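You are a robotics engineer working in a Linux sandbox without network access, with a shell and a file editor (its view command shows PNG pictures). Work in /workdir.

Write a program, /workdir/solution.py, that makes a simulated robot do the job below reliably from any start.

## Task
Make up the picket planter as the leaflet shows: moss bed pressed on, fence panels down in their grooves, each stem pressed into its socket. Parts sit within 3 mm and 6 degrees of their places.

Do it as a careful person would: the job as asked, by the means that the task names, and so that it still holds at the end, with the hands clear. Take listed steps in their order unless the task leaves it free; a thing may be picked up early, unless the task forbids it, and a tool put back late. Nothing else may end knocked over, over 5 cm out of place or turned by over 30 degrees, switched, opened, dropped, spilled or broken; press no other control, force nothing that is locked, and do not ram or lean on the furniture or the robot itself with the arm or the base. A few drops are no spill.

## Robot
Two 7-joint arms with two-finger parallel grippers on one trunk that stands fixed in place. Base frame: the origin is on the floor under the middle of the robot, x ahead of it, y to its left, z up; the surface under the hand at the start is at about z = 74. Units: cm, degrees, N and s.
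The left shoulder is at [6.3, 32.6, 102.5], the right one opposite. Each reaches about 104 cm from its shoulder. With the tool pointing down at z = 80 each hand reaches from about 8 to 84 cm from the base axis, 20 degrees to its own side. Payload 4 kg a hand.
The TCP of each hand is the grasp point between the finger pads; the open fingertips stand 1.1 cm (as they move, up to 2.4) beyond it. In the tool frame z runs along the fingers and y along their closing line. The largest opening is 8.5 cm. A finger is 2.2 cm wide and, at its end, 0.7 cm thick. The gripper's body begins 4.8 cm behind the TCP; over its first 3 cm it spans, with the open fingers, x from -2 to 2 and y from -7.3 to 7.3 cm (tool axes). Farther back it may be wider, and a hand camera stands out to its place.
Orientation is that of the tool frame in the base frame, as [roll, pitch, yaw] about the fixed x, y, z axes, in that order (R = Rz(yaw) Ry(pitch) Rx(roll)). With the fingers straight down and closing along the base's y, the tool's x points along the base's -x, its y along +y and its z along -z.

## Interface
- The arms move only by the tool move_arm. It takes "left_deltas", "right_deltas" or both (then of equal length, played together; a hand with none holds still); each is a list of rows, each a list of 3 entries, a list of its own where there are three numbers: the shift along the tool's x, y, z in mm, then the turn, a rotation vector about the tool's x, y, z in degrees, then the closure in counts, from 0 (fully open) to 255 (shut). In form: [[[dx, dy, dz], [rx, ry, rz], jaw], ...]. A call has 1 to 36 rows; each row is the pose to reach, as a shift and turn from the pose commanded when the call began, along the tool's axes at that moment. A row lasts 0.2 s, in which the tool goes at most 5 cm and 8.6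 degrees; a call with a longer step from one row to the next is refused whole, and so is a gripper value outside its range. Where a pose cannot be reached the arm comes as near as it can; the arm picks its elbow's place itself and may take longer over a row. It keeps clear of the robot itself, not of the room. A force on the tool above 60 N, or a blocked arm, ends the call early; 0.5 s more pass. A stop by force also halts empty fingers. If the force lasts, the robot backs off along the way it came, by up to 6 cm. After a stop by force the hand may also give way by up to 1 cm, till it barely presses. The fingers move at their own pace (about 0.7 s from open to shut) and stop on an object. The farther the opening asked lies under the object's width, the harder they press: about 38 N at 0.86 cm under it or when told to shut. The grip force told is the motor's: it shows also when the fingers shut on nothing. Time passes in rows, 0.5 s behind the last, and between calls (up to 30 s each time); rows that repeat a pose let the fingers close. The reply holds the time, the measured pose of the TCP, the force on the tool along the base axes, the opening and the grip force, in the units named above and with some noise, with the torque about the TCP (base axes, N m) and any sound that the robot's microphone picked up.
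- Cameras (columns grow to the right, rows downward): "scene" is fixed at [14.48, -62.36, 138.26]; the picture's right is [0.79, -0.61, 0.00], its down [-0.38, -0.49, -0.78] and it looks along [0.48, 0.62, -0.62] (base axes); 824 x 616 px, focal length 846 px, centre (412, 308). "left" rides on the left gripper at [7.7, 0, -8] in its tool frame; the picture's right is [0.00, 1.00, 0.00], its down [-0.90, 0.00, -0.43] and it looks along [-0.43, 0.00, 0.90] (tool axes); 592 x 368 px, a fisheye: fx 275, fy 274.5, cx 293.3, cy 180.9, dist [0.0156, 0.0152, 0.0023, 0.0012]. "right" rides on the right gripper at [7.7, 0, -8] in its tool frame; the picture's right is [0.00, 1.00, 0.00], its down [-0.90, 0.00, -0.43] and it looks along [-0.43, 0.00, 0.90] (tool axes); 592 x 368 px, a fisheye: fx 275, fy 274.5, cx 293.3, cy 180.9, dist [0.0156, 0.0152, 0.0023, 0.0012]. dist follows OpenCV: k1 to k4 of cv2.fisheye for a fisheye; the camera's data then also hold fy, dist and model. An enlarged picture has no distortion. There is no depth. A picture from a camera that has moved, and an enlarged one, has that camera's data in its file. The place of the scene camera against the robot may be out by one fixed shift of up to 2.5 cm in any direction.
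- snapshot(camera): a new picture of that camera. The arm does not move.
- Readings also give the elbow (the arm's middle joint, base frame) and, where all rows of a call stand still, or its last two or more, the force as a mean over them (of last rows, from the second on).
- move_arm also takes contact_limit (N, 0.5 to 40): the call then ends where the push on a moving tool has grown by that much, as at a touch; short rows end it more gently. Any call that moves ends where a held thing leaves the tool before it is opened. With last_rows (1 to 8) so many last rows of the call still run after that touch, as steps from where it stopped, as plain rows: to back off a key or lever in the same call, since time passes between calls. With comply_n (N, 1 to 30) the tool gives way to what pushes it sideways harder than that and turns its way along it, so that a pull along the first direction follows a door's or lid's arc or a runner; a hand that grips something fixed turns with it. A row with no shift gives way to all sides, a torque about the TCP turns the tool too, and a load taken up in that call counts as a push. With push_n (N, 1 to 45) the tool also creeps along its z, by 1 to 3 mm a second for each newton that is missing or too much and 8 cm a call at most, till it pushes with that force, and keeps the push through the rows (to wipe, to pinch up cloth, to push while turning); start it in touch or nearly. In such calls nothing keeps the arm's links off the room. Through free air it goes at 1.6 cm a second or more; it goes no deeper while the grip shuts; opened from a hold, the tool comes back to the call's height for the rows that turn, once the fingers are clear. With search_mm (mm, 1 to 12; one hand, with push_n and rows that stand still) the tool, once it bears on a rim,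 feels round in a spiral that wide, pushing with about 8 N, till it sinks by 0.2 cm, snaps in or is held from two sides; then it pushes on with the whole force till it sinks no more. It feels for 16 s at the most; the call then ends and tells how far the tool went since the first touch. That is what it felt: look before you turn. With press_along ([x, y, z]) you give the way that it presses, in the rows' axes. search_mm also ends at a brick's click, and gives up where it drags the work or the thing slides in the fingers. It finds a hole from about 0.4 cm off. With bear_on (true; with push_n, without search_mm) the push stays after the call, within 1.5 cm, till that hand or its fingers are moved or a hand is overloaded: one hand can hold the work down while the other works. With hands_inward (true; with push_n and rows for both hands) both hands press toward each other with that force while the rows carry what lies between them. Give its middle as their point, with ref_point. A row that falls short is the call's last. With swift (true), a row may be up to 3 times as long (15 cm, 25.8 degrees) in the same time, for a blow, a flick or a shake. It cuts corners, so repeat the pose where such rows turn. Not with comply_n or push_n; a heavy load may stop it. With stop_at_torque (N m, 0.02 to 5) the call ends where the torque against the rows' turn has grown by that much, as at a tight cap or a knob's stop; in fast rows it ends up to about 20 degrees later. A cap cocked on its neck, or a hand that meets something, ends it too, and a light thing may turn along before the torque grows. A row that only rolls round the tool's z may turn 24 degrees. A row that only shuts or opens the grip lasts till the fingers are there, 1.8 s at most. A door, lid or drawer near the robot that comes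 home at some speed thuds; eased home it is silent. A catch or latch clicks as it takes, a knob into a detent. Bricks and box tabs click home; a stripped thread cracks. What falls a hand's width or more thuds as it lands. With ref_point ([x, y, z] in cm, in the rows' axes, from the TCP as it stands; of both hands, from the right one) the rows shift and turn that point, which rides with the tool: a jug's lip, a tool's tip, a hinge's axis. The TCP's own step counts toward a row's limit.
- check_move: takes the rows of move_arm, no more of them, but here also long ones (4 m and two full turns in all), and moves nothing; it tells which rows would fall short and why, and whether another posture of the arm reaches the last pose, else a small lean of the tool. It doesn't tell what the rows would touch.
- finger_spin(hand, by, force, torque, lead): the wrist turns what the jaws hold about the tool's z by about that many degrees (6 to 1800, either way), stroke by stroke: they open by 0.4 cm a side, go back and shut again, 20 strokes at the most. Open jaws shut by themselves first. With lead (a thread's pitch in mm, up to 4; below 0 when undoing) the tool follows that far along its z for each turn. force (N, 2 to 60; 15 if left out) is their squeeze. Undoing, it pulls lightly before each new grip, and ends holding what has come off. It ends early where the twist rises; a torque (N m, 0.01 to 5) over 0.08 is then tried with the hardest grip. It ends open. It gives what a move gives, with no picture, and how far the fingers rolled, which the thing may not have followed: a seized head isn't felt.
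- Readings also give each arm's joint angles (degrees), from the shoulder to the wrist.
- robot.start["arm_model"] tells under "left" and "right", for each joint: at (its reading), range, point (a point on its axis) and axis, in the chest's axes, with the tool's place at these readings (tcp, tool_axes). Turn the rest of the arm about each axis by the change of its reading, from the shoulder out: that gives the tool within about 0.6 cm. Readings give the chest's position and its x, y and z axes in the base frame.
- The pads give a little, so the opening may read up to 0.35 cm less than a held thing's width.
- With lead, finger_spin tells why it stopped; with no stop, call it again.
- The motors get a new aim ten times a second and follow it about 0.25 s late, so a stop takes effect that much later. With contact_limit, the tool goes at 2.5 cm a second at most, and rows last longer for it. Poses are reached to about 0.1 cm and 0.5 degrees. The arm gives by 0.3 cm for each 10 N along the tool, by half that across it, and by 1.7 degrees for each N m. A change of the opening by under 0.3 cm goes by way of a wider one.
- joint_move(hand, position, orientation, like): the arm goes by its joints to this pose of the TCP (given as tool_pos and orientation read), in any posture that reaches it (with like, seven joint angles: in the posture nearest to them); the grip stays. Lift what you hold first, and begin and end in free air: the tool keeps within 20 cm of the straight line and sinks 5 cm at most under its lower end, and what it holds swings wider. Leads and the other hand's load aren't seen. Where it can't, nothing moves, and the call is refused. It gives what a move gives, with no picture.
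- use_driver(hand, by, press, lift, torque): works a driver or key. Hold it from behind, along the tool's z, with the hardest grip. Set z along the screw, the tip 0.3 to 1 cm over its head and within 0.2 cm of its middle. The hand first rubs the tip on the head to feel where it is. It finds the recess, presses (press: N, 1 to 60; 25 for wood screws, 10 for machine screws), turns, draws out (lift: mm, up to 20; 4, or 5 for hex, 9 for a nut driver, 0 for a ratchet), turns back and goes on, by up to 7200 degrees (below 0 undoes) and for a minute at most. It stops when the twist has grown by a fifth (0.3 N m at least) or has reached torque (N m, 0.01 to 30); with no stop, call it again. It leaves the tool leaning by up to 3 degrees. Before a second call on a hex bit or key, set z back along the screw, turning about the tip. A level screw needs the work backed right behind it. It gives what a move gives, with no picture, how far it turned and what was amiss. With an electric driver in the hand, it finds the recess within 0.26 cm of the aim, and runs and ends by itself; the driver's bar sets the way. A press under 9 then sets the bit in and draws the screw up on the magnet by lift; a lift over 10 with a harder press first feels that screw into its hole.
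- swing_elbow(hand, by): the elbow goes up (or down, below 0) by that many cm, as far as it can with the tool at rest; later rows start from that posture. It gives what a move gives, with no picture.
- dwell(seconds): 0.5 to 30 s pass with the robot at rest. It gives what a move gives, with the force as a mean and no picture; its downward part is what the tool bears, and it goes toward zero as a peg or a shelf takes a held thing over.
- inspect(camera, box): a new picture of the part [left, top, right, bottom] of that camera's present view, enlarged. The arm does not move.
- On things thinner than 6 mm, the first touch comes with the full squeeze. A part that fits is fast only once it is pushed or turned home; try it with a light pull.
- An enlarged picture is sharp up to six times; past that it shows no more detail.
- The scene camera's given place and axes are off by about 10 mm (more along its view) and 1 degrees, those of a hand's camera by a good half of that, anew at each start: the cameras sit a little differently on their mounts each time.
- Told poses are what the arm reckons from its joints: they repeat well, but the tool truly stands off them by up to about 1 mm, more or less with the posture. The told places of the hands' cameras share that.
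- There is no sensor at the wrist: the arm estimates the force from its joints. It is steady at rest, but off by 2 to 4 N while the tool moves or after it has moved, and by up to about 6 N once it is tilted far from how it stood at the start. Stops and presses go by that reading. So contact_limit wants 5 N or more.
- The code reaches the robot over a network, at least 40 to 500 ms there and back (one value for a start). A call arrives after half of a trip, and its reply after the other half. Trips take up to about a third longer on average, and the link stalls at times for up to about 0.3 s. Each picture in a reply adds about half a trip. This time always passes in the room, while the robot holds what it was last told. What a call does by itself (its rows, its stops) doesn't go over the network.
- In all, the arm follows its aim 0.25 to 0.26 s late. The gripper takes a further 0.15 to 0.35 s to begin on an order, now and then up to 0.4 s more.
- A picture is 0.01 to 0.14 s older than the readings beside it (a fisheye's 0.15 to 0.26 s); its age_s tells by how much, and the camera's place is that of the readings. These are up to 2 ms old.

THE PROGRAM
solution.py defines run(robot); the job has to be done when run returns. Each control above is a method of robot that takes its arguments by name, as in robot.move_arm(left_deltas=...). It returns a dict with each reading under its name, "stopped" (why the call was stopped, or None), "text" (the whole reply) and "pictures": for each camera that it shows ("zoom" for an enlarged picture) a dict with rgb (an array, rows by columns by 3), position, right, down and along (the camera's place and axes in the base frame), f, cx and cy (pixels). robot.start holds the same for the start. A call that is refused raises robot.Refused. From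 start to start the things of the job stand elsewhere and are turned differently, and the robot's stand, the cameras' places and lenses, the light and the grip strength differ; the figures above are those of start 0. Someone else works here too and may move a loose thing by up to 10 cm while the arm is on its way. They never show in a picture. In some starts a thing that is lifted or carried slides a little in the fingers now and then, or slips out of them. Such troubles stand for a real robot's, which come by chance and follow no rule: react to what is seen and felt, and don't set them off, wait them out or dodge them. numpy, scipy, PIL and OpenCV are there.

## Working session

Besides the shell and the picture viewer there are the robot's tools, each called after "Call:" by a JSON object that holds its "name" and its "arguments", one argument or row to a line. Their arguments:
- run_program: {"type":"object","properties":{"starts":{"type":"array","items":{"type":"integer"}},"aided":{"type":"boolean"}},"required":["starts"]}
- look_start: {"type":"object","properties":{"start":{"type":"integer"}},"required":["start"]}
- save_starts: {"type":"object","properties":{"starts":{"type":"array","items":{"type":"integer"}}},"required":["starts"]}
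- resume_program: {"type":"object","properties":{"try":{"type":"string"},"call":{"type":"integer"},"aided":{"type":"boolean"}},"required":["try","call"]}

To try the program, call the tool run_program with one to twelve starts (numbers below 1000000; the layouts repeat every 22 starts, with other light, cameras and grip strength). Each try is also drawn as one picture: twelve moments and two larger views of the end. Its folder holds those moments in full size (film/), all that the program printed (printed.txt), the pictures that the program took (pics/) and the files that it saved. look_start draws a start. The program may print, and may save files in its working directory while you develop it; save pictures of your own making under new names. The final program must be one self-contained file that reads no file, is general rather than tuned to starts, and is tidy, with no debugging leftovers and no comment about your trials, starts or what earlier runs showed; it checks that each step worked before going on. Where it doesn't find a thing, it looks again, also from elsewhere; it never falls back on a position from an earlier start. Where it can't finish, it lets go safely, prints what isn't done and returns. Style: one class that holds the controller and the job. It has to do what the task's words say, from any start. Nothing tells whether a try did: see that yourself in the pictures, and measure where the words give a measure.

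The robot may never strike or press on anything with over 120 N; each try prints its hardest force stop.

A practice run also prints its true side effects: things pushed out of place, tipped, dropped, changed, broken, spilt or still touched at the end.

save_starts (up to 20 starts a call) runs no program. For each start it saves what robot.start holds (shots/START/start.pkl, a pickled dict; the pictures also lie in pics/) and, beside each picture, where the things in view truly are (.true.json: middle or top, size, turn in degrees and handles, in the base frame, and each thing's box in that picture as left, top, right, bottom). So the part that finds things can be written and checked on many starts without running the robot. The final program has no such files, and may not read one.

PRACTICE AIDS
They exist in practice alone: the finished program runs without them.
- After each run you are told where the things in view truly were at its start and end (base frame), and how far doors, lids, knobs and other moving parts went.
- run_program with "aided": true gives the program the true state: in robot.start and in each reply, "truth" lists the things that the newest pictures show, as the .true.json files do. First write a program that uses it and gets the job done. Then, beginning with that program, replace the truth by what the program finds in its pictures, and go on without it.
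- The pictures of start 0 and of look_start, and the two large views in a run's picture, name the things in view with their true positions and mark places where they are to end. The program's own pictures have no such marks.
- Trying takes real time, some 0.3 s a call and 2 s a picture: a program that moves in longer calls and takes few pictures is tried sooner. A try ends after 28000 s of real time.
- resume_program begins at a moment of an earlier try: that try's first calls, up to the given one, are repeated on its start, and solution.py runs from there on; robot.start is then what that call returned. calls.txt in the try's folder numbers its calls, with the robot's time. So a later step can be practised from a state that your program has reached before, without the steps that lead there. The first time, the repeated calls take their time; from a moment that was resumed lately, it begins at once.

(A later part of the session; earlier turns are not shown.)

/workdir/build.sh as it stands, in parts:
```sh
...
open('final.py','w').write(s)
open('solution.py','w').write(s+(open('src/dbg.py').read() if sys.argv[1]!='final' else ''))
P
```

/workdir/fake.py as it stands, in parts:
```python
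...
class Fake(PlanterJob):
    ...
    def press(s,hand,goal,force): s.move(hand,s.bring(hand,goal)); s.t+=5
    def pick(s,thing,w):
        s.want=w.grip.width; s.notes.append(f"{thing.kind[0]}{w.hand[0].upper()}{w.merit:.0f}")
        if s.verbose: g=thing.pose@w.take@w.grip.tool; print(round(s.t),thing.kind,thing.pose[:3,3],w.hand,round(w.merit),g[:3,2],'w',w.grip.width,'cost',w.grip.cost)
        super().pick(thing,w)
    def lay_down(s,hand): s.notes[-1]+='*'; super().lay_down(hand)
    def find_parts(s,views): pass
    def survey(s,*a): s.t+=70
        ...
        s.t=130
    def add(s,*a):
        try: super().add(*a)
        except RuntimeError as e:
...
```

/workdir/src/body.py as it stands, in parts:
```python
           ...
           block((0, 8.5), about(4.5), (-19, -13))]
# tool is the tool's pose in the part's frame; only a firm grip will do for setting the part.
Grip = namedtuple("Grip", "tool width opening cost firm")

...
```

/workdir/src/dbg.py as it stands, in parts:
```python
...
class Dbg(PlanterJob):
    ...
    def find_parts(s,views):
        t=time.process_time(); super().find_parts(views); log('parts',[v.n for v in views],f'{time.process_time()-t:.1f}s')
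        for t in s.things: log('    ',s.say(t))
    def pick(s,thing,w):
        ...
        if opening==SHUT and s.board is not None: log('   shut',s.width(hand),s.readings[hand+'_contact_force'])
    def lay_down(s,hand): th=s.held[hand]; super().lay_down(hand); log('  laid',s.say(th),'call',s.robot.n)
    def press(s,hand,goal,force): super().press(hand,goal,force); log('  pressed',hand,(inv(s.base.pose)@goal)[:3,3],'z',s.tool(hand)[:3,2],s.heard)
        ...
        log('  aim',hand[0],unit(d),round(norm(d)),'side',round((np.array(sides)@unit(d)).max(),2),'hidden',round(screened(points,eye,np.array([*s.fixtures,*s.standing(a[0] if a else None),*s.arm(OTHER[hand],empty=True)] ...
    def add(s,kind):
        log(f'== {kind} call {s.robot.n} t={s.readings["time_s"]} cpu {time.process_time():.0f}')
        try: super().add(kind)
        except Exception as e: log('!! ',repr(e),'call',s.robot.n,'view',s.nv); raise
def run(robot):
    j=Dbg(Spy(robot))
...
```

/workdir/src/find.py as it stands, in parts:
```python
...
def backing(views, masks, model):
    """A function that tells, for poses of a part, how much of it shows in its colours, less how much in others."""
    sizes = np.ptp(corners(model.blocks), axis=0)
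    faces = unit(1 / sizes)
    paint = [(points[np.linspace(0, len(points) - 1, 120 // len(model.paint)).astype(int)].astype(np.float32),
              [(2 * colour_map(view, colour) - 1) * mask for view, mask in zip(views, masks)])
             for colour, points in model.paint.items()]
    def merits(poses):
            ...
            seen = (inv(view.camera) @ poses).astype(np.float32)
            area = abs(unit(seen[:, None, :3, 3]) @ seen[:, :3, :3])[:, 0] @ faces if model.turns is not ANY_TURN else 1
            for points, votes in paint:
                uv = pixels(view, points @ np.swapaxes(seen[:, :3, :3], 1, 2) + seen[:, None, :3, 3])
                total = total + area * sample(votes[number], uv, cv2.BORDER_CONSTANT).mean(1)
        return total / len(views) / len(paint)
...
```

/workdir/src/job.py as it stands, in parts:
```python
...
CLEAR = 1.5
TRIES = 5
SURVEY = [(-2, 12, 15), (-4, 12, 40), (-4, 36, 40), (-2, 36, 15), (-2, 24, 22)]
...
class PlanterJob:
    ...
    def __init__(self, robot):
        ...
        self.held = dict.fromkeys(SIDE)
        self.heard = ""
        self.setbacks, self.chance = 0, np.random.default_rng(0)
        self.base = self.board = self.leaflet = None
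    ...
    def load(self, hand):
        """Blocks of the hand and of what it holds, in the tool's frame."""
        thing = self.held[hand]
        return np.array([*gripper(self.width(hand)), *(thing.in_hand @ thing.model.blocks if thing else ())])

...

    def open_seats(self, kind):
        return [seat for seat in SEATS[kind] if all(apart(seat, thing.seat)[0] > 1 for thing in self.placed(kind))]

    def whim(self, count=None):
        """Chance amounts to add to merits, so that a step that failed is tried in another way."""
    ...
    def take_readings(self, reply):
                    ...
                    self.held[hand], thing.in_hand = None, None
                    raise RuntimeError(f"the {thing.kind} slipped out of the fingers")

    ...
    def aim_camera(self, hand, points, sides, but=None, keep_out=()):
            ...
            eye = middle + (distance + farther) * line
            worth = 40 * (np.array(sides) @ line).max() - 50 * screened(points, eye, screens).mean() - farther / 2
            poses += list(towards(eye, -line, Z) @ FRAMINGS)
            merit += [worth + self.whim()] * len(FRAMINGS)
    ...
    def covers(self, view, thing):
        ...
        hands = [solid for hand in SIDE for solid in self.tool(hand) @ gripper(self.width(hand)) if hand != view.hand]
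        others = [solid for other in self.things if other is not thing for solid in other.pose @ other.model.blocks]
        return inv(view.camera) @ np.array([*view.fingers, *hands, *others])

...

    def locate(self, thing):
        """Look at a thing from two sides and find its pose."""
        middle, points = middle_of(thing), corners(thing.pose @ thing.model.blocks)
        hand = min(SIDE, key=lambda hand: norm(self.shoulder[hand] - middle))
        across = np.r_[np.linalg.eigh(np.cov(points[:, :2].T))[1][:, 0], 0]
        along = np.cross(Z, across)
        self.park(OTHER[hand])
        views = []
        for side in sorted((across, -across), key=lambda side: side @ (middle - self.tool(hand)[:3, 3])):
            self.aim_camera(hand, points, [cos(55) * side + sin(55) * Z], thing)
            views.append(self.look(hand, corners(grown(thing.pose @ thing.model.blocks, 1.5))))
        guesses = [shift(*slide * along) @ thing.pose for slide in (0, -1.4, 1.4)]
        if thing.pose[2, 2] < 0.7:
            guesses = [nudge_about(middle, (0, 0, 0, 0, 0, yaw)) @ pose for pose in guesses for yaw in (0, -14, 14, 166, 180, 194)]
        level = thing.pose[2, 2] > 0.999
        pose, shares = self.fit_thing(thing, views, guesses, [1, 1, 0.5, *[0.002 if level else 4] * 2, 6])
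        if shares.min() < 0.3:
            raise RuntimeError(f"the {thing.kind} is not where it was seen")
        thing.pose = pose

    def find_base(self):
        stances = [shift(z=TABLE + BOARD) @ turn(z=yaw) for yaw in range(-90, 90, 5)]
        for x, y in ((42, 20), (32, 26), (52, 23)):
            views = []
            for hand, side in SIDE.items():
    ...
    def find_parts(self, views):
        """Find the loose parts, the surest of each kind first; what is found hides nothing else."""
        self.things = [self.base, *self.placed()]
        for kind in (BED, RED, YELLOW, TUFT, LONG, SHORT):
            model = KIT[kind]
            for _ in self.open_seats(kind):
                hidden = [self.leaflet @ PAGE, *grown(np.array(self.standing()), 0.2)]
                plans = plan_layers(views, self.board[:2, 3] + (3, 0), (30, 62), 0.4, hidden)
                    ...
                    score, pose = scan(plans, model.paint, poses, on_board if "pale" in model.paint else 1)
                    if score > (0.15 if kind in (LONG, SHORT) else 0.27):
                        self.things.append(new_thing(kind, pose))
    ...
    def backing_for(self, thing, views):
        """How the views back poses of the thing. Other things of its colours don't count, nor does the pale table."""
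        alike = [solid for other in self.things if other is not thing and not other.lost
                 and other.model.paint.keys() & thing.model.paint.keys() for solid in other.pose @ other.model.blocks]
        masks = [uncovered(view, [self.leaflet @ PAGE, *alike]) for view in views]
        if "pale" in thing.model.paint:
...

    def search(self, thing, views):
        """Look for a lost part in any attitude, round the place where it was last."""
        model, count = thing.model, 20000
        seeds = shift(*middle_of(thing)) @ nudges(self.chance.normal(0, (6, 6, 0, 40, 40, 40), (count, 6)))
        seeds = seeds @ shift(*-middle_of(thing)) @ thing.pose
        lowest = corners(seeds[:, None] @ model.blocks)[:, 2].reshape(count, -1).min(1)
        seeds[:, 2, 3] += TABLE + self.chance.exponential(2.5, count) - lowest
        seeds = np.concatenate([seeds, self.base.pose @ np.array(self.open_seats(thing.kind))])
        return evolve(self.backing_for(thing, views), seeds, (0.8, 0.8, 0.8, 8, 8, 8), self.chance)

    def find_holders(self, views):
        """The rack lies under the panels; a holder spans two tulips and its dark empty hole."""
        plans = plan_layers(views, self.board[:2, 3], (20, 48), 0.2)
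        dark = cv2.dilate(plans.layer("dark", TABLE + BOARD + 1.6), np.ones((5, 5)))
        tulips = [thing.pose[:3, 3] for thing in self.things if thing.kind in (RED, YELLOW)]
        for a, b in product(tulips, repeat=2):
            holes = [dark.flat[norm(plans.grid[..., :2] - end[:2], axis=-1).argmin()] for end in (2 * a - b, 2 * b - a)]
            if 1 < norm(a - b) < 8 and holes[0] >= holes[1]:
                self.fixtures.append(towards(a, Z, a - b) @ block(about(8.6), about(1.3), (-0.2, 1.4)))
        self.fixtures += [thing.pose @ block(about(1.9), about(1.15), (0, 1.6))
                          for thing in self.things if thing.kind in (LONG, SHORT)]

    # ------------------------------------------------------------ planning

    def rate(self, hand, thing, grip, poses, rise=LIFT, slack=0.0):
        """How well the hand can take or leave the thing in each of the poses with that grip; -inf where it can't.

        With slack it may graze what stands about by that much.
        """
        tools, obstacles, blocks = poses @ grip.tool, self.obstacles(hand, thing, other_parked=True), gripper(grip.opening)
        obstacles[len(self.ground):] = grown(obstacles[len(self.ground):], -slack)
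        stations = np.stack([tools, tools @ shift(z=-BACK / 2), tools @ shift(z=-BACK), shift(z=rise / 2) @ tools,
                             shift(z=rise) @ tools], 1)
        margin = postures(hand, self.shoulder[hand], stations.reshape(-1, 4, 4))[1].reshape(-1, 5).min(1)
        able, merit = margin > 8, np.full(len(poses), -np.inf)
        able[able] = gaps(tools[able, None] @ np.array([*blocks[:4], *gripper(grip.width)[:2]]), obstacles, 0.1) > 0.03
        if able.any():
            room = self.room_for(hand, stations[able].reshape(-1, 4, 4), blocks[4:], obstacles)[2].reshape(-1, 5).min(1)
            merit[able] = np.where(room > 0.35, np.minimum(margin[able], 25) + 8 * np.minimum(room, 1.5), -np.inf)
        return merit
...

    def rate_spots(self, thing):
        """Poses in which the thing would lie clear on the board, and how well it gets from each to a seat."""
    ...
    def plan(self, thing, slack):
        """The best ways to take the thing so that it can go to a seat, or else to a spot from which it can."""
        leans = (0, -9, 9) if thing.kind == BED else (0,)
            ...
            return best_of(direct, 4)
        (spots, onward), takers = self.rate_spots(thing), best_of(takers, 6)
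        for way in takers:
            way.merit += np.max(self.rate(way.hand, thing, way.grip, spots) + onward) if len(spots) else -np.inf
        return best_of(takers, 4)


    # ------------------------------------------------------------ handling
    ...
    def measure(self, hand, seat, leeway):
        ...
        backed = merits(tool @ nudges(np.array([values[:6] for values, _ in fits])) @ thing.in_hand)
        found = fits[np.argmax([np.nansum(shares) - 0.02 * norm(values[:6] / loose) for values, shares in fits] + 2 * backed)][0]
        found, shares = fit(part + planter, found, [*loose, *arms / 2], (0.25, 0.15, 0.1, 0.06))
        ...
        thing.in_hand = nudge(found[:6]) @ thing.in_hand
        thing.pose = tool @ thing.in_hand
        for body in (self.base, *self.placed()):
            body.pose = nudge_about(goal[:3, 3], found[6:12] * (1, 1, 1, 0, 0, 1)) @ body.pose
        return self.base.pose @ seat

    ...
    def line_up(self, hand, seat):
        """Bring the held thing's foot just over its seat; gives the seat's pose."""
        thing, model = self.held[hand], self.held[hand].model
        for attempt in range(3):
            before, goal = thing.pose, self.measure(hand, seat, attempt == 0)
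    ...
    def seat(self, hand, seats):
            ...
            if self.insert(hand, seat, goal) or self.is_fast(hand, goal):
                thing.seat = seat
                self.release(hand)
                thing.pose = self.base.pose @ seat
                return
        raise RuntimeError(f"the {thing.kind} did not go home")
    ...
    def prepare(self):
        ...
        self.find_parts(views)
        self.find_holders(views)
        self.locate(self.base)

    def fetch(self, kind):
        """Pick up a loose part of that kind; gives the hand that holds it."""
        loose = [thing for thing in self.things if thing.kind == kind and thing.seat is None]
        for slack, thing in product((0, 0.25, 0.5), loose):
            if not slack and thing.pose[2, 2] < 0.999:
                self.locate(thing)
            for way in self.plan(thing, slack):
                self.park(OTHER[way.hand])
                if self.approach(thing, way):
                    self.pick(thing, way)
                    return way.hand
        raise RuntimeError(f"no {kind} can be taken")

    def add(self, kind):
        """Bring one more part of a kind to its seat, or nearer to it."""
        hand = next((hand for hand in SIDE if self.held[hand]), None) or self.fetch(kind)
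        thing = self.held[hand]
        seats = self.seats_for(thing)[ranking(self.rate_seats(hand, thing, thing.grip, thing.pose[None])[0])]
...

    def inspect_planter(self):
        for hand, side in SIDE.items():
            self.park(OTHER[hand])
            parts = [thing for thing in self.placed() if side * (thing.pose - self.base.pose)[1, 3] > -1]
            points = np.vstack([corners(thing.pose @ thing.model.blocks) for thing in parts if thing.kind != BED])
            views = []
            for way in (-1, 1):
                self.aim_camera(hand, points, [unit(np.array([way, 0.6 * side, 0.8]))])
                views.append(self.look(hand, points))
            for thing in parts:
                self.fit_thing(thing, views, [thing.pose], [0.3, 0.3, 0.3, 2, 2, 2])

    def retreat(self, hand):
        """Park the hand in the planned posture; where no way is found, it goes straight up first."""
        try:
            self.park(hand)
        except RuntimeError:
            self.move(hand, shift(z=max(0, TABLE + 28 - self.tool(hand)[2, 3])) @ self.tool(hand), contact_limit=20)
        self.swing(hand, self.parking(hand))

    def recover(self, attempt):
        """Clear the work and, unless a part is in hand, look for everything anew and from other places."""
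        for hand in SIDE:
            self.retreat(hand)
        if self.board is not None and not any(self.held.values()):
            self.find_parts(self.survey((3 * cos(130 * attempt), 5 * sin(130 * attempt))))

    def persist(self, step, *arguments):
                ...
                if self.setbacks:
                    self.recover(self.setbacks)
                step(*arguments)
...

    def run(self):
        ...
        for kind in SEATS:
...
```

View /workdir/v/a.png

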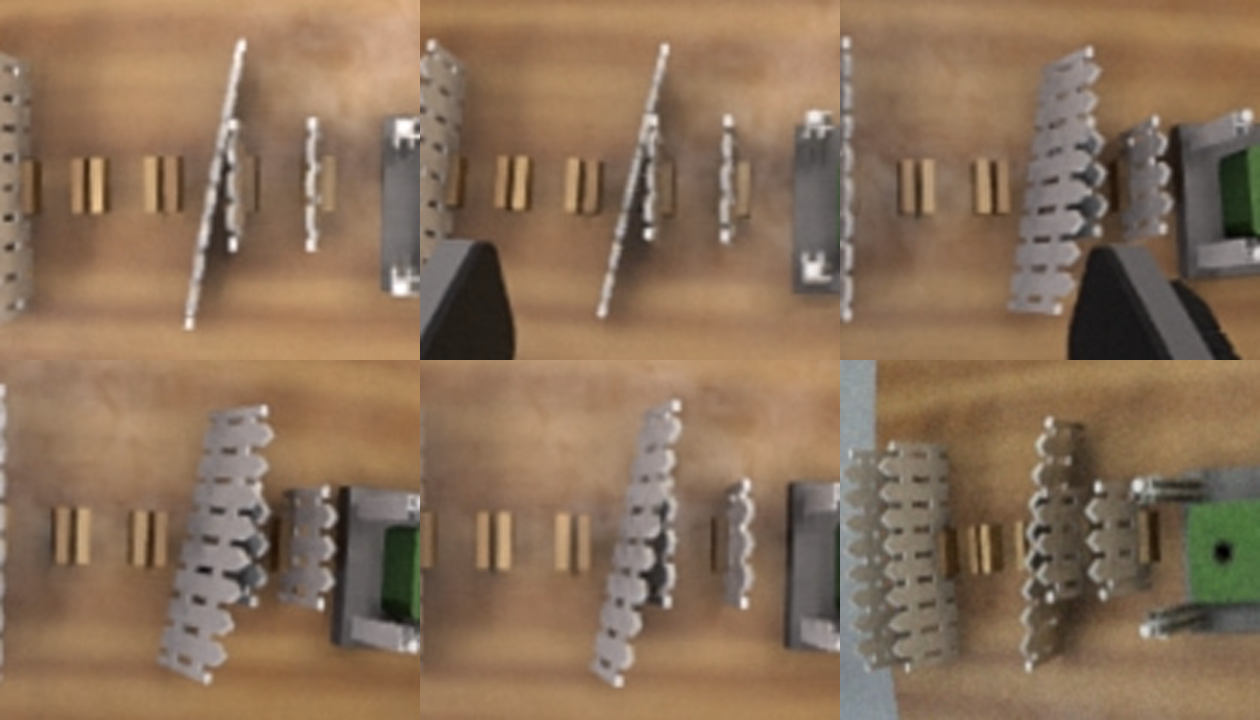

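```bash
cd /workdir && cat > t4.py <<'E'
from t3 import *
ims=[]
for run,a,p in C[0],C[2]:
  V=[view(run,n) for n in range(a,a+10)]
  for v in V[0],V[3],V[5],V[8]:
    r,g,b=np.moveaxis(cv2.GaussianBlur(v.rgb,(0,0),.7)/v.tint,-1,0); q=(np.minimum(g,b)+4)/(np.maximum(r,g)+8)
    th=cv2.morphologyEx(q.astype(np.float32),cv2.MORPH_TOPHAT,np.ones((71,71)))
    uv=pixels(v,carry(inv(v.camera),[p]))[0].astype(int)
    cr=lambda im:u8(cv2.copyMakeBorder(u8(im),80,80,80,80,0)[uv[1]+20:uv[1]+140,uv[0]+10:uv[0]+150],1.5)
    ims+=[cr(v.rgb),cr(255*colour_map(v,'pale')),cr(255*(th-.08)/.12)]
out(ims,6)
E
python t4.py
```

```text
(no output)
```

View /workdir/v/a.png

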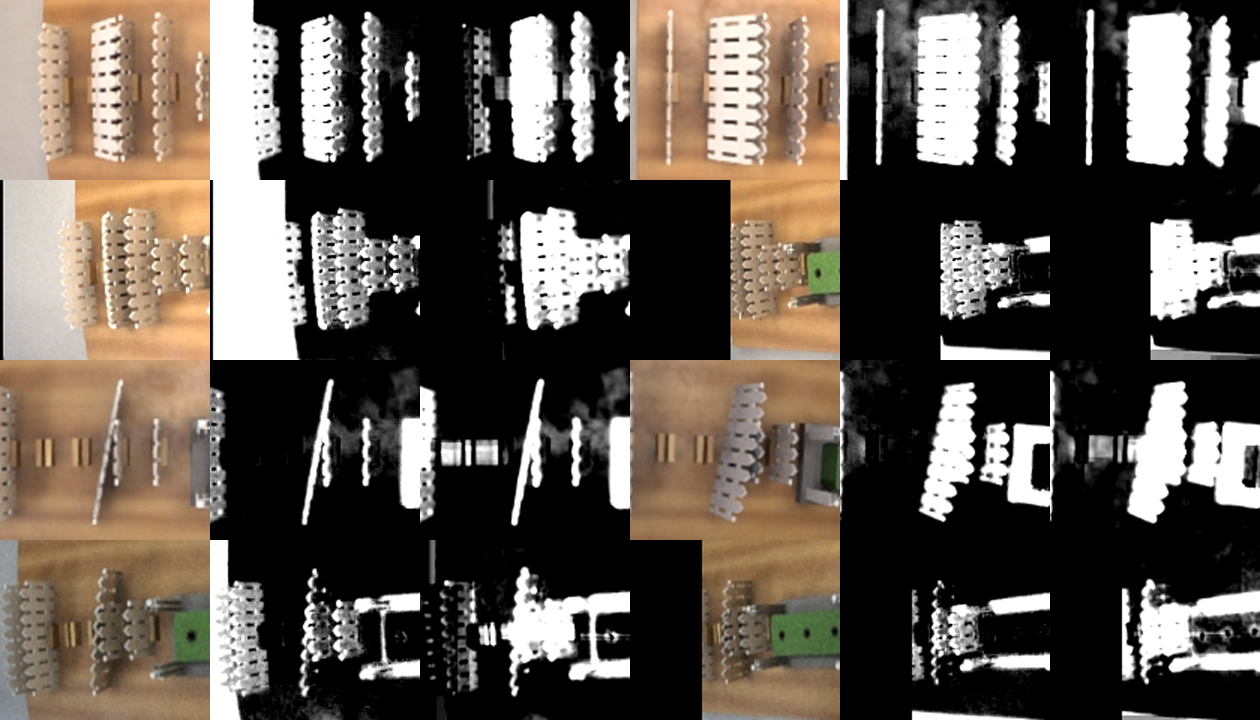

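```bash
cd /workdir && python - <<'E'
from ed import *
sub('find','[(2 * colour_map(view, colour) - 1) * mask for','[(colour_map(view, colour) - 0.3) * mask for')
sub('find','''            area = abs(unit(seen[:, None, :3, 3]) @ seen[:, :3, :3])[:, 0] @ faces if model.turns is not ANY_TURN else 1
''','')
sub('find','total = total + area * sample','total = total + sample')
sub('find','''    sizes = np.ptp(corners(model.blocks), axis=0)
    faces = unit(1 / sizes)
''','')
sub('job','for values, shares in fits] + 2 * backed)','for values, shares in fits] + 4 * backed)')
E
OMP_NUM_THREADS=1 python t3.py
```

```text
015_start48
[('p', 0.09), ('m', 0.66), ('r', 0.17), ('r', 0.24), ('y', 0.17), ('y', 0.21), ('g', 0.52), ('g', 0.55), ('l', -0.07), ('l', 0.25), ('l', 0.28), ('l', 0.28), ('s', 0.17), ('s', 0.17)]
last [53.  27.1 78.2] true ([52.9, 29.2, 78.4], 0.0, 50)
   0.389 [53.13 29.43 78.43] x [ 1.   -0.02  0.03] z [-0.03 -0.73  0.68] 1.5s
   0.389 [53.04 29.41 78.47] x [ 1.   -0.01  0.02] z [-0.03 -0.74  0.68] 1.5s
   0.389 [53.14 29.5  78.4 ] x [ 1.   -0.01  0.03] z [-0.03 -0.73  0.69] 1.6s
   0.390 [53.22 29.49 78.38] x [1.   0.01 0.01] z [ 0.   -0.72  0.7 ] 1.6s
015_start51
[('p', 0.1), ('m', 0.68), ('r', 0.21), ('r', 0.27), ('y', 0.25), ('y', 0.2), ('g', 0.62), ('g', 0.5), ('l', -0.1), ('l', 0.29), ('l', 0.36), ('l', 0.27), ('s', 0.25), ('s', 0.2)]
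last [42.8 12.9 78.2] true ([44.1, 14.5, 77.6], 0.0, 34)
   0.460 [44.18 14.02 78.89] x [ 1.    0.02 -0.06] z [ 0.06 -0.65  0.76] 1.5s
   0.460 [44.07 13.96 78.96] x [ 1.    0.02 -0.05] z [ 0.05 -0.64  0.76] 1.5s
   0.460 [44.18 13.97 78.94] x [ 1.    0.03 -0.07] z [ 0.07 -0.64  0.76] 1.8s
   0.460 [44.07 14.02 78.83] x [ 1.    0.02 -0.04] z [ 0.04 -0.64  0.77] 1.8s
016_start64
[('p', 0.04), ('m', 0.68), ('r', 0.18), ('r', 0.26), ('y', 0.19), ('y', 0.2), ('g', 0.54), ('g', 0.35), ('l', 0.0), ('l', -0.14), ('l', 0.26), ('l', 0.28), ('s', 0.37), ('s', 0.3)]
last [49.14  8.   87.83] true ([48.0, 14.8, 78.0], -11.0, 13)
   0.214 [48.28 14.65 78.7 ] x [ 0.98 -0.18 -0.06] z [ 0.02 -0.21  0.98] 1.7s
   0.214 [48.11 14.65 78.77] x [ 0.98 -0.19  0.02] z [-0.06 -0.21  0.98] 1.7s
   0.214 [48.1  14.71 78.61] x [ 0.98 -0.19 -0.02] z [-0.03 -0.21  0.98] 1.7s
   0.214 [48.04 14.69 78.74] x [ 0.98 -0.19  0.03] z [-0.07 -0.21  0.98] 1.9s
```

```bash
cd /workdir && python - <<'E'
from ed import *
sub('body','''# tool is the tool's pose in the part's frame; only a firm grip will do for setting the part.
Grip = namedtuple("Grip", "tool width opening cost firm")''','''# tool is the tool's pose in the part's frame. Only a firm grip will do for setting the part.
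# feel is how much farther the open fingers go to feel for the ground.
Grip = namedtuple("Grip", "tool width opening cost firm feel")''')
meth('pinch','''
def pinch(tip, tilt, width, opening, cost, stance=turn(), firm=True, feel=0.0):
    """A grip with the fingers' ends at tip, leaning about their closing line, all in the stance's frame."""
    tool = stance @ shift(*tip) @ turn(y=tilt) @ DOWN @ shift(z=-fingertip(width))
    return Grip(tool, width, opening, cost, firm, feel)
''','body')
s=open('src/parts.py').read()
a=s.index('    grips = [pinch((x, 0, z + 1.1 * abs(sin(tilt))), tilt, 0.32'); b=s.index('    return SimpleNamespace(body=body, rough=body, cue=greyness')
s=s[:a]+'''    grips = [pinch((x, 0, z + 1.1 * abs(sin(tilt))), tilt, 0.32, 1.8, abs(tilt) / 2 + 4 * abs(x) + 25 * (z - 3.7))
             for x in np.linspace(2.2 - half, half - 2.2, 5) for z in (3.7, 4.5) for tilt in (-30, -15, 0, 15, 30)]
    grips += [pinch((end * (half - 1.9), 0, z), end * tilt, 0.32, 1.4, 20, firm=False)
              for end in (-1, 1) for z, tilt in ((4.2, 30), (4.2, 50), (4.2, 70), (3, 90), (1.8, 110), (1.8, 130), (1.8, 180))]
    spans = [(shift(x, 0, PANEL_HEIGHT / 2), PANEL_HEIGHT) for x in middles if abs(x) < half - 1.5]
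    spans += [(shift(z=z) @ turn(y=90), length) for z in (1.5, 2.5) if length < 7]
    grips += [pinch((0, 0, depth), tilt, width, width + 1.2, 40 + abs(tilt), middle @ turn(x=face), False, 0.9)
              for middle, width in spans for face in (-90, 90) for depth, tilt in ((0.1, 0), (0, -20), (0, 20))]
'''+s[b:]
s=s.replace('''    outlines = [[(x - 0.6, 0), (x + 0.6, 0), (x - 0.6, 5.2), (x + 0.6, 5.2), (x, PANEL_HEIGHT)]
                for x in pitch * (np.arange(pickets) - (pickets - 1) / 2)]
''','''    middles = pitch * (np.arange(pickets) - (pickets - 1) / 2)
    outlines = [[(x - 0.6, 0), (x + 0.6, 0), (x - 0.6, 5.2), (x + 0.6, 5.2), (x, PANEL_HEIGHT)] for x in middles]
''')
s=s.replace('''    """A thing on the table. seat is set once it sits in the planter, in_hand and grip while it is held."""''','''    """A thing on the table. seat is set once it sits in the planter, in_hand and grip while it is held,
    and lost when it is no longer known to be at its pose."""''')
s=s.replace('''def misplacement(''','''def is_level(thing):
    return thing.pose[2, 2] > 0.99999


def misplacement(''')
s=s.replace('''[:count]



def ranking''','''[:count]


def ranking''').replace('''PAGE = block(about(0.1), about(21), (2, 29.7))

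''','''PAGE = block(about(0.1), about(21), (2, 29.7))
''' + '\n')
s=s.rstrip()+'''


def second_grips(model, first):
    """The best firm grips that a hand can take on a part while the other one has the first grip."""
    ways = []
    for grip, take in product(model.grips, model.turns):
        if grip.firm:
            blocks = np.array([take @ grip.tool @ shift(z=-back) @ gripper(grip.opening) for back in (0, 3)])
            room = gaps(blocks, first.tool @ gripper(first.opening), 2.0).min()
            ways.append(SimpleNamespace(merit=20 * room - grip.cost if room > 0.3 else -np.inf, grip=grip, take=take))
    return best_of(ways, 8)
'''
open('src/parts.py','w').write(s)

sub('job','TRIES = 5','TRIES = 6\nMOST_STEPS = 30')
sub('job','''        self.heard = ""
        self.setbacks,''','''        self.heard, self.checked = "", False
        self.setbacks,''')
sub('job','''    def open_seats(self, kind):''','''    def loose(self, kind=None):
        return [thing for thing in self.things[1:] if thing.seat is None and kind in (None, thing.kind)]

    def open_seats(self, kind):''')
sub('job','''    def whim(self''','''    def seat_under(self, thing):
        """The open seat in which the thing already is, or None."""
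        seat = min((seat @ way for seat in self.open_seats(thing.kind) for way in thing.model.turns),
                   key=lambda seat: np.dot(apart(self.base.pose @ seat, thing.pose), (1, 0.1)))
        return seat if misplacement(thing.pose, self.base.pose @ seat, thing.model) < 0.6 else None

    def put_base(self, pose):
        self.base.pose = pose
        for thing in self.placed():
            thing.pose = pose @ thing.seat

    @staticmethod
    def lose(thing, how):
        thing.lost, thing.seat = True, None
        raise RuntimeError(f"the {thing.kind} {how}")

    def whim(self''')
sub('job','''                    raise RuntimeError(f"the {thing.kind} slipped out of the fingers")''','''                    self.lose(thing, "slipped out of the fingers")''')
sub('job','''            worth = 40 * (np.array(sides) @ line).max() - 50 * screened(points, eye, screens).mean() - farther / 2
''','''            hidden, backdrop = (screened(points, end, screens).mean() for end in (eye, 2 * middle - eye))
            worth = 40 * (np.array(sides) @ line).max() - 50 * hidden - 10 * backdrop - farther / 2
''')
sub('job','for other in self.things if other is not thing for solid in other.pose @ other.model.blocks]\n        return inv','for other in self.things if other is not thing and not other.lost\n                  for solid in other.pose @ other.model.blocks]\n        return inv')
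meth('locate','''
    def locate(self, thing):
        """Look at a thing from several sides: its pose, or None if it is not made out."""
        middle, points = middle_of(thing), corners(thing.pose @ thing.model.blocks)
        hand = min(SIDE, key=lambda hand: norm(self.shoulder[hand] - middle))
        across = np.r_[np.linalg.eigh(np.cov(points[:, :2].T))[1][:, 0], 0]
        along = np.cross(Z, across)
        sides, normal = [across, -across], Z
        if thing.kind in PANELS:
            normal = thing.pose[:3, 1] * np.sign(thing.pose[2, 1])
            sides = [unit(across * np.sign(across @ normal) + 1.5 * way * along) for way in (-1, 0, 1)]
        self.park(OTHER[hand])
        views = []
        for side in sorted(sides, key=lambda side: side @ (middle - self.tool(hand)[:3, 3])):
            self.aim_camera(hand, points, [cos(55) * side + sin(55) * Z], thing)
            views.append(self.look(hand, corners(grown(thing.pose @ thing.model.blocks, 1.5))))
        guesses = [shift(*slide * along) @ thing.pose for slide in (0, -1.4, 1.4)]
        if thing.pose[2, 2] < 0.7:
            guesses = [nudge_about(middle, (0, 0, 0, *angle * normal)) @ pose
                       for pose in guesses for angle in (0, -14, 14, 166, 180, 194)]
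        tilt = 0.002 if is_level(thing) else 4
        pose, shares = self.fit_thing(thing, views, guesses, [1, 1, 0.5, tilt, tilt, 6])
        return pose if np.sort(shares)[-2] > 0.3 else None
''')
sub('parts','''YELLOW, RED, TUFT = "yellow tulip", "red tulip", "grass tuft"
''','''YELLOW, RED, TUFT = "yellow tulip", "red tulip", "grass tuft"
PANELS, TULIPS = (LONG, SHORT), (YELLOW, RED)
''')
sub('job','in (LONG, SHORT)','in PANELS',0); sub('job','in (RED, YELLOW)','in TULIPS',0)
sub('job','''        """Find the loose parts, the surest of each kind first; what is found hides nothing else."""
        self.things = [self.base, *self.placed()]
''','''        """Find the parts that are not known yet, the surest of each kind first; what is found hides nothing else."""
''')
sub('job','''            for _ in self.open_seats(kind):
                hidden''','''            for _ in self.open_seats(kind)[len(self.loose(kind)):]:
                hidden''')
meth('search','''
    def search(self, thing, views):
        """Look for a lost part in any attitude, round the place where it was last."""
        middle, count = middle_of(thing), 20000
        seeds = shift(*middle) @ nudges(self.chance.normal(0, (6, 6, 0, 40, 40, 40), (count, 6))) @ shift(*-middle) @ thing.pose
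        lowest = corners(seeds[:, None] @ thing.model.blocks)[:, 2].reshape(count, -1).min(1)
        seeds[:, 2, 3] += TABLE + self.chance.exponential(2.5, count) - lowest
        seeds = np.concatenate([seeds, self.base.pose @ np.array(self.open_seats(thing.kind))])
        thing.pose, merit = evolve(self.backing_for(thing, views), seeds, (0.8, 0.8, 0.8, 8, 8, 8), self.chance)
        thing.lost = merit < BACKED
        if thing.pose[2, 2] < 0 and thing.model.turns is HALF_TURNS:
            thing.pose = nudge_about(middle_of(thing), (0, 0, 0, *180 * thing.pose[:3, 1])) @ thing.pose

    def follow_base(self, views):
        """Find the base anew, with the bed if that is on, in case it was moved."""
        parts = [(self.backing_for(thing, views), inv(self.base.pose) @ thing.pose) for thing in (self.base, *self.placed(BED))]
        spread = np.array([1, 1, 0, 0, 0, 2])
        seeds = self.base.pose @ nudges(np.linspace(0, 6, 3000)[:, None] * self.chance.normal(0, spread, (3000, 6)))
        pose, _ = evolve(lambda poses: sum(merits(poses @ seat) for merits, seat in parts), seeds, spread / 2, self.chance)
        if apart(pose, self.base.pose)[0] > 1.5:
            self.put_base(pose)
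        self.fix_base()

    def fix_base(self):
        pose = self.locate(self.base)
        if pose is None:
            raise RuntimeError("the planter base could not be made out")
        self.put_base(pose)

    def find_again(self, views):
        """Search for the loose parts that are lost or not seen where they were."""
        for thing in self.loose():
            thing.lost = thing.lost or self.backing_for(thing, views)(thing.pose[None])[0] < BACKED
        for thing in self.loose():
            if thing.lost:
                self.search(thing, views)
        self.things = [thing for thing in self.things if not thing.lost]
        self.find_parts(views)
''')
sub('job','MOST_STEPS = 30','MOST_STEPS = 30\nBACKED = 0.08')
meth('rate_spots','''
    def clear_spots(self, thing, rests):
        """Poses in which the thing, in one of the attitudes, would be on the board and clear of all else."""
        spots = np.array([self.board @ shift(x, y) @ turn(z=yaw) @ rest for rest in rests
                          for x in range(-12, 13, 4) for y in range(-36, 37, 8) for yaw in range(0, 360, 30)])
        blocks = spots[:, None] @ thing.model.blocks
        inside = abs(corners(inv(self.board @ BOARD_TOP) @ blocks)[:, :2]).reshape(len(spots), -1).max(1) < 0.97
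        return spots[inside][gaps(blocks[inside], np.array([*self.fixtures, *self.standing(thing)])) > 2]

    def rate_spots(self, thing):
        """Poses in which the thing would lie clear on the board, and how well it gets from each to a seat."""
        spots = self.clear_spots(thing, thing.model.rests[-1:])
        setters = [SimpleNamespace(hand=hand, grip=grip, merit=self.rate_seats(hand, thing, grip, thing.pose[None]).max() - grip.cost)
                   for hand, grip in product(SIDE, thing.model.grips)]
        onward = np.full(len(spots), -np.inf)
        for way, half in product(best_of(setters, 4) if len(spots) else (), HALF_TURNS):
            onward = np.maximum(onward, self.rate(way.hand, thing, way.grip, spots @ half) + way.merit)
        onward -= norm(spots[:, :3, 3] - thing.pose[:3, 3], axis=1) / 8
        able = onward > -np.inf
        return np.concatenate([spots[able] @ half for half in HALF_TURNS]), np.tile(onward[able], 2)
''')
sub('job','''        (spots, onward), takers = self.rate_spots(thing), best_of(takers, 6)
        for way in takers:
            way.merit += np.max(self.rate(way.hand, thing, way.grip, spots) + onward) if len(spots) else -np.inf
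        return best_of(takers, 4)

''','''        takers = best_of(takers, 6)
        if thing.kind in PANELS:
            for way in takers:
                way.merit += max((second.merit for second in second_grips(thing.model, way.grip)), default=-np.inf)
        else:
            spots, onward = self.rate_spots(thing)
            for way in takers:
                way.merit += np.max(self.rate(way.hand, thing, way.grip, spots) + onward) if len(spots) else -np.inf
        return best_of(takers, 4)
''')
sub('job','''"""The best ways to take the thing so that it can go to a seat, or else to a spot from which it can."""''','''"""The best ways to take the thing so that it can go to a seat, or else so that it can be gripped anew."""''')
meth('pick','''
    def grasp(self, thing, way):
        """Grip the thing after a last look at it. If the other hand holds it, that one lets go."""
        hand, grip, take = way.hand, way.grip, way.take
        givers = [other for other in SIDE if self.held[other]]
        views = [self.look(each, corners(grown(thing.pose @ thing.model.blocks, 1))) for each in (hand, *givers)]
        spread = [0.3, 0.3, 0.3, 4, 4, 4] if givers else [0.5, 0.5, 0.001, 0.002, 0.002, 2]
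        pose, shares = self.fit_thing(thing, views, [thing.pose], spread)
        if shares.max() < 0.35 or apart(pose, thing.pose)[0] > 1 + len(givers):
            self.lose(thing, "is not where it was seen")
        thing.pose, tool = pose, pose @ take @ grip.tool
        if self.move(hand, tool @ shift(z=-5), tool @ shift(z=-0.8), step=0.5, contact_limit=10):
            self.move(hand, tool, step=0.2, contact_limit=8)
        if apart(self.tool(hand), tool)[0] > 0.5:
            self.withdraw(hand)
            self.lose(thing, "was not reached by the fingers")
        if grip.feel:
            self.move(hand, tool @ shift(z=grip.feel), step=0.08, contact_limit=6)
            self.move(hand, self.tool(hand) @ shift(z=fingertip(grip.opening) - fingertip(grip.width)))
        self.set_fingers(hand, SHUT)
        least, most = (0.6 * grip.width, 1.4 * grip.width) if grip.firm else (min(0.6 * grip.width, 0.35), grip.opening - 0.2)
        if not least < self.width(hand) < most:
            self.set_fingers(hand, grip.opening)
            self.withdraw(hand)
            self.lose(thing, "was missed by the fingers")
        for giver in givers:
            self.release(giver)
        self.held[hand], thing.grip, thing.width, thing.lost = thing, grip, self.width(hand), False
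        thing.in_hand = inv(self.tool(hand)) @ pose @ take
        thing.in_hand[1, 3] = inv(grip.tool)[1, 3]
        thing.pose = self.tool(hand) @ thing.in_hand

    def pick(self, thing, way):
        """Grip the thing and lift it, unless it has fallen into a seat and is fast there."""
        self.grasp(thing, way)
        seat = self.seat_under(thing)
        if seat is not None and self.is_fast(way.hand, self.base.pose @ seat):
            self.leave_seated(way.hand, seat)
        elif not self.move(way.hand, shift(z=LIFT) @ self.tool(way.hand), step=1):
            raise RuntimeError(f"the {thing.kind} did not come up")
''')
meth('lay_down','''
    def leave_seated(self, hand, seat):
        thing = self.held[hand]
        thing.seat, thing.pose = seat, self.base.pose @ seat
        self.release(hand)

    def put_down(self, hand, spots):
        """Lower the held thing onto the first of the spots that can be reached, and let go."""
        spot = spots[self.route(hand, *(self.bring(hand, spot, 4) for spot in spots))]
        if self.move(hand, self.bring(hand, spot, 1), contact_limit=8):
            self.move(hand, self.bring(hand, spot, 0.05), step=0.2, contact_limit=6)
        self.release(hand)

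    def lay_down(self, hand):
        """Put the held thing on the board, such that it can be taken anew in a better grip."""
        thing = self.held[hand]
        spots, onward = self.rate_spots(thing)
        self.put_down(hand, spots[ranking(self.rate(hand, thing, thing.grip, spots) + onward)] if len(spots) else ())

    def set_aside(self, hand):
        """Put the held thing on the board just as it hangs in the fingers; it is then to be looked for."""
        thing = self.held[hand]
        attitude = frame(axes=thing.pose[:3, :3])
        spots = self.clear_spots(thing, [shift(z=-corners(attitude @ thing.model.blocks)[:, 2].min()) @ attitude])
        self.put_down(hand, sorted(spots, key=lambda spot: np.dot(apart(spot, thing.pose), (1, 0.1)))[:40])
        thing.lost = True

    def pass_on(self, hand):
        """Hold the thing up for the other hand, which takes it in a grip that is good for setting it."""
        thing, taker = self.held[hand], OTHER[hand]
        spots = shift(48, 0, 104) @ nudges(self.chance.normal(0, (0, 6, 0, 110, 110, 110), (500, 6)))

        def ease(which, grip, poses):
            own_side = SIDE[which] * (wrist_of(poses @ grip.tool) - poses[:, :3, 3])[:, 1]
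            return self.rate(which, thing, grip, poses) + np.minimum(own_side, 20)

        holding, ways = ease(hand, thing.grip, spots), second_grips(thing.model, thing.grip)
        for way in ways:
            merit = holding + ease(taker, way.grip, spots @ way.take)
            way.hand, way.spot = taker, spots[merit.argmax()]
            way.merit += merit.max() + self.rate_seats(taker, thing, way.grip, thing.pose[None]).max() + self.whim()
        for way in best_of(ways, 4):
            self.park(taker)
            self.route(hand, self.bring(hand, way.spot))
            if self.approach(thing, way):
                self.grasp(thing, way)
                return
        raise RuntimeError(f"the {thing.kind} could not be handed over")
''')
sub('job','''        thing.pose = tool @ thing.in_hand
        for body in (self.base, *self.placed()):
            body.pose = nudge_about(goal[:3, 3], found[6:12] * (1, 1, 1, 0, 0, 1)) @ body.pose
''','''        thing.pose, thing.grip = tool @ thing.in_hand, thing.grip._replace(tool=inv(thing.in_hand))
        self.put_base(nudge_about(goal[:3, 3], found[6:12] * (1, 1, 1, 0, 0, 1)) @ self.base.pose)
        if norm(found[3:6]) > 20:
            raise RuntimeError(f"the {thing.kind} has turned in the fingers")
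''')
sub('job','''                thing.seat = seat
                self.release(hand)
                thing.pose = self.base.pose @ seat
''','''                self.leave_seated(hand, seat)
''')
sub('job','thing, model = self.held[hand], self.held[hand].model\n        seat = seats','thing = self.held[hand]\n        seat = seats')
sub('job','''        self.find_holders(views)
        self.locate(self.base)''','''        self.find_holders(views)
        self.fix_base()''')
meth('fetch','''
    def fetch(self, kind):
        """Pick up a loose part of that kind: first one that has fallen, else the nearest to the planter."""
        loose = sorted(self.loose(kind), key=lambda thing: 30 * is_level(thing) + apart(thing.pose, self.base.pose)[0] + self.whim())
        for slack, thing in product((0, 0.25, 0.5), loose):
            if not slack and not is_level(thing):
                pose = self.locate(thing)
                if pose is None:
                    self.lose(thing, "is not where it was seen")
                thing.pose = pose
            for way in self.plan(thing, slack):
                self.park(OTHER[way.hand])
                if self.approach(thing, way):
                    self.pick(thing, way)
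                    return
        raise RuntimeError(f"no {kind} can be taken")
''')
meth('add','''
    def deliver(self, hand):
        """Set the held part or, where its grip will not do for that, see to a better one."""
        thing = self.held[hand]
        seats = self.seats_for(thing)[ranking(self.rate_seats(hand, thing, thing.grip, thing.pose[None])[0])]
        if len(seats):
            self.seat(hand, seats)
        elif thing.kind in PANELS:
            self.pass_on(hand)
        else:
            self.lay_down(hand)
''')
meth('inspect_planter','''
    def inspect_planter(self):
        """Look at both halves of the planter and see that panels and stems are in their seats."""
        for hand, side in SIDE.items():
            self.park(OTHER[hand])
            parts = [thing for thing in self.placed() if thing.kind != BED and side * thing.seat[1, 3] > 0]
            points = np.vstack([corners(thing.pose @ thing.model.blocks) for thing in parts])
            views = []
            for way in (-1, 1):
                self.aim_camera(hand, points, [unit(np.array([way, 0.6 * side, 0.8]))])
                views.append(self.look(hand, points))
            for thing in parts:
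                pose, shares = self.fit_thing(thing, views, [thing.pose], [0.3, 0.3, 0.3, 2, 2, 2])
                if shares.max() < 0.35 or apart(pose, thing.pose)[0] > 1:
                    self.lose(thing, "is not in its seat")
        self.checked = True

    def advance(self):
        """Take the next step: add a part, in the leaflet's order, or at last inspect the planter."""
        kind = next((kind for kind in SEATS if self.open_seats(kind)), None)
        if kind is None:
            self.inspect_planter()
        elif not any(self.held.values()):
            self.fetch(kind)
        for hand in [hand for hand in SIDE if self.held[hand]]:
            self.deliver(hand)
''')
meth('recover','''
    def clear_work(self, let_go):
        for hand in SIDE:
            self.retreat(hand)
        for hand in SIDE:
            if let_go and self.held[hand]:
                self.set_aside(hand)
                self.retreat(hand)

    def recover(self):
        """Clear the work and, unless a part stays in hand, look for everything anew and from other places."""
        self.clear_work(let_go=self.setbacks == TRIES // 2)
        if self.board is not None and not any(self.held.values()):
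            views = self.survey((3 * cos(130 * self.setbacks), 5 * sin(130 * self.setbacks)))
            self.find_again(views)
            self.follow_base(views)
''')
sub('job','self.recover(self.setbacks)','self.recover()')
meth('run','''
    def run(self):
        going = self.persist(self.prepare)
        for _ in range(MOST_STEPS):
            going = going and not self.checked and self.persist(self.advance)
        self.persist(self.clear_work, True)
        missing = [f"{len(self.open_seats(kind))} x {kind}" for kind in SEATS if self.open_seats(kind)]
        print("The planter is made up." if self.checked else "Not done: " + ", ".join(missing or ["the last check"]))
''')
s=open('src/dbg.py').read()
s=s.replace('''    def add(s,kind):
        log(f'== {kind} call {s.robot.n} t={s.readings["time_s"]} cpu {time.process_time():.0f}')
        try: super().add(kind)
        except Exception as e: log('!! ',repr(e),'call',s.robot.n,'view',s.nv); raise
''','''    def advance(s):
        log(f'== {next((k for k in SEATS if s.open_seats(k)),None)} call {s.robot.n} t={s.readings["time_s"]} cpu {time.process_time():.0f}')
        try: super().advance()
        except Exception as e: log('!! ',repr(e),'call',s.robot.n,'view',s.nv); raise
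    def recover(s):
        try: super().recover()
        except Exception as e: log('!!R ',repr(e),'call',s.robot.n,'view',s.nv); raise
    def search(s,thing,views):
        super().search(thing,views); log('  search',[v.n for v in views][::9],s.backing_for(thing,views)(thing.pose[None]),s.say(thing))
''').replace("def pick(s,thing,w)","def grasp(s,thing,w)").replace("super().pick(thing,w)","super().grasp(thing,w)").replace("def lay_down(s,hand): th=s.held[hand]; super().lay_down(hand)","def put_down(s,hand,spots): th=s.held[hand]; super().put_down(hand,spots)")
s=s.replace("'w',w.grip.width,","'at',w.grip.tool[:3,3],'w',w.grip.width,")
s=s.replace("t=time.process_time(); super().find_parts(views); log('parts',[v.n for v in views],f'{time.process_time()-t:.1f}s')\n        for t in s.things: log","t=time.process_time(); n=len(s.things); super().find_parts(views); log('parts',[v.n for v in views],f'{time.process_time()-t:.1f}s')\n        for t in s.things[n:]: log")
open('src/dbg.py','w').write(s)
s=open('fake.py').read()
s=s.replace("def pick(s,thing,w)","def grasp(s,thing,w)").replace("super().pick(thing,w)","super().grasp(thing,w)").replace("def add(s,*a):\n        try: super().add(*a)","def advance(s,*a):\n        try: super().advance(*a)")
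s=s.replace("    def find_parts(s,views): pass","    def find_again(s,views):\n        for t in s.things: t.lost=False\n    def follow_base(s,views): pass\n    def pass_on(s,hand): s.notes[-1]+='>'; super().pass_on(hand)")
open('fake.py','w').write(s)
E
OMP_NUM_THREADS=1 python fake.py | cut -c1-250
```

```text
0 13 t=875 cpu=39 mR73(10,0) lL71(10,0) lL71(10,0) lL71(9,0) lL71(9,0) sL69(10,1) sL74(10,2) yR74(9,0) yR74(9,0) gR112* gR56(8,0) gR112* gL56(8,0) rR74(10,0) rR74(9,0)
1 13 t=775 cpu=28 mR73(10,0) lL71(10,0) lL71(10,0) lL71(9,0) lL71(9,0) sL69(10,2) sR70(10,1) yR74(9,0) yR74(9,0) gL57(8,0) gR40(8,0) rR74(10,0) rR74(9,0)
2 13 t=854 cpu=33 mR73(10,0) lL71(10,0) lL71(10,0) lL71(9,0) lL71(9,0) sL69(10,2) sL64(10,1) yR74(9,0) yR74(10,0) gR92* gR56(8,0) gR118* gL56(8,0) rR74(10,0) rR69(10,0)
3 13 t=851 cpu=33 mR71(10,0) lL71(10,0) lL61(9,1) lL71(9,1) lL66(9,2) sL69(10,2) sR70(10,1) yR74(9,0) yR74(10,0) gR108* gR56(8,0) gR108* gL56(8,0) rR74(10,0) rR74(9,0)
4 13 t=865 cpu=43 mR73(10,0) lL71(10,0) lL71(10,0) lL71(9,0) lL71(9,0) sL69(10,2) sR70(10,1) yR74(9,0) yR74(9,0) gR91* gR56(8,0) gR124* gL56(8,0) rR74(10,0) rR74(9,0)
5 13 t=859 cpu=53 mL72(10,0) lL71(10,0) lL61(10,1) lL71(9,0) lL71(9,0) sL69(10,2) sR74(10,2) yR74(9,0) yR74(9,0) gR120* gL56(8,0) gR126* gR59(8,0) rR74(10,0) rR74(9,0)
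6 13 t=826 cpu=41 mL72(9,2) lL71(9,0) lL71(10,0) lL71(10,0) lL71(10,0) sL69(10,1) sL74(10,2) yR74(9,0) yR72(10,0) gR113* gR56(9,2) gR119* gL56(8,0) rR74(10,0) rR69(10,0)
7 13 t=838 cpu=37 mL72(9,1) lL71(10,0) lL71(10,0) lL71(10,0) lL71(10,0) sL69(10,2) sR74(10,2) yR74(9,0) yR74(10,0) gL97* gL56(8,0) gR117* gR58(9,2) rR74(9,0) rR71(10,0)
8 13 t=847 cpu=35 mL73(10,2) lL71(9,0) lL71(10,0) lL71(10,0) lL71(10,0) sL69(10,1) sL74(10,2) yR74(9,0) yR72(10,0) gR103* gR56(9,2) gL100* gL56(8,0) rR74(10,0) rR69(10,0)
9 13 t=874 cpu=34 mL64(10,1) lL71(10,0) lL61(9,1) lL71(9,1) lL66(9,2) sL69(10,2) sR70(10,1) yR74(9,0) yR74(10,0) gR111* gL56(8,0) gL90* gR56(8,0) rR74(10,0) rR74(9,0)
10 13 t=880 cpu=46 mL73(10,0) lL71(10,0) lL71(9,0) lL71(10,0) lL71(9,0) sL69(10,1) sL74(10,2) yR74(9,0) yR74(9,0) gR110* gR56(9,2) gR125* gL56(8,0) rR74(10,0) rR74(9,0)
11 13 t=831 cpu=46 mL73(10,0) lL71(9,0) lL71(9,0) lL71(10,0) lL71(9,0) sL69(10,1) sL74(10,2) yR74(9,0) yR74(9,0) gR126* gR59(9,2) gR121* gL56(8,0) rR74(10,0) rR74(9,0)
12 13 t=853 cpu=39 mR73(10,0) lL71(10,0) lL61(9,1) lL71(9,1) lL66(9,2) sL69(10,2) sR70(10,1) yR74(9,0) yR74(10,0) gR103* gR108* gL56(8,0) gR56(8,0) rR74(10,0) rR74(9,0)
13 13 t=865 cpu=42 mL73(9,2) lL71(9,0) lL71(10,0) lL71(10,0) lL71(10,0) sL69(10,1) sL74(10,2) yR74(9,0) yR72(10,0) gR122* gL56(8,0) gR88* [the right hand has no free way]* gR56(9,2) rR74(10,0) rR69(10,0)
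14 13 t=870 cpu=31 mL65(10,1) lL71(10,0) lL51(10,1) lL71(10,0) lL65(10,0) sL69(10,2) sR60(10,1) yR74(9,0) yR74(10,0) gR98* gR96* gL55(8,0) gR56(8,0) rR74(10,0) rR69(10,0)
15 13 t=871 cpu=39 mL73(9,1) lL71(9,0) lL71(9,0) lL71(10,0) lL71(10,0) sL69(10,2) sR74(10,2) yR74(9,0) yR74(9,0) gR123* gR56(8,0) gL117* gL56(8,0) rR74(10,0) rR74(9,0)
16 13 t=809 cpu=38 mL73(9,2) lL71(9,0) lL71(10,0) lL71(10,0) lL71(10,0) sL69(10,2) sR74(10,2) yR74(9,0) yR74(10,0) gR46(9,2) gR130* gL56(8,0) rR74(9,0) rR71(10,0)
17 13 t=920 cpu=35 mL57(10,0) lL71(10,1) lL61(10,0) lL71(10,0) lL71(10,0) sL69(10,2) sL64(10,1) yR74(10,0) yR68(10,0) gL54(8,0) [no grass tuft can be taken] gR105* gR56(8,0) rR74(10,0) rR69(10,0)
18 13 t=847 cpu=32 mR73(10,0) lL71(10,0) lL61(9,1) lL71(9,1) lL66(9,2) sL69(10,2) sR70(10,1) yR74(9,0) yR74(10,0) gR123* gR59(8,0) gR120* gL56(8,0) rR74(10,0) rR74(9,0)
19 13 t=829 cpu=32 mL73(10,0) lL71(10,0) lL71(10,0) lL71(9,0) lL71(9,0) sL69(10,1) sL74(10,2) yR74(9,0) yR74(9,0) gR32(8,0) gR130* gL56(8,0) rR74(10,0) rR74(9,0)
20 13 t=845 cpu=37 mR73(10,0) lL71(9,0) lL71(9,0) lL71(10,0) lL71(10,0) sL69(10,2) sR74(10,2) yR74(9,0) yR74(9,0) gR114* gR59(8,0) gR125* gL56(8,0) rR74(10,0) rR74(9,0)
21 13 t=827 cpu=28 mL73(10,0) lL71(10,0) lL71(10,0) lL71(9,0) lL71(9,0) sL69(10,1) sL74(10,2) yR74(9,0) yR74(9,0) gR113* gR56(8,0) gL43(9,0) rR74(10,0) rR74(9,0)
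```

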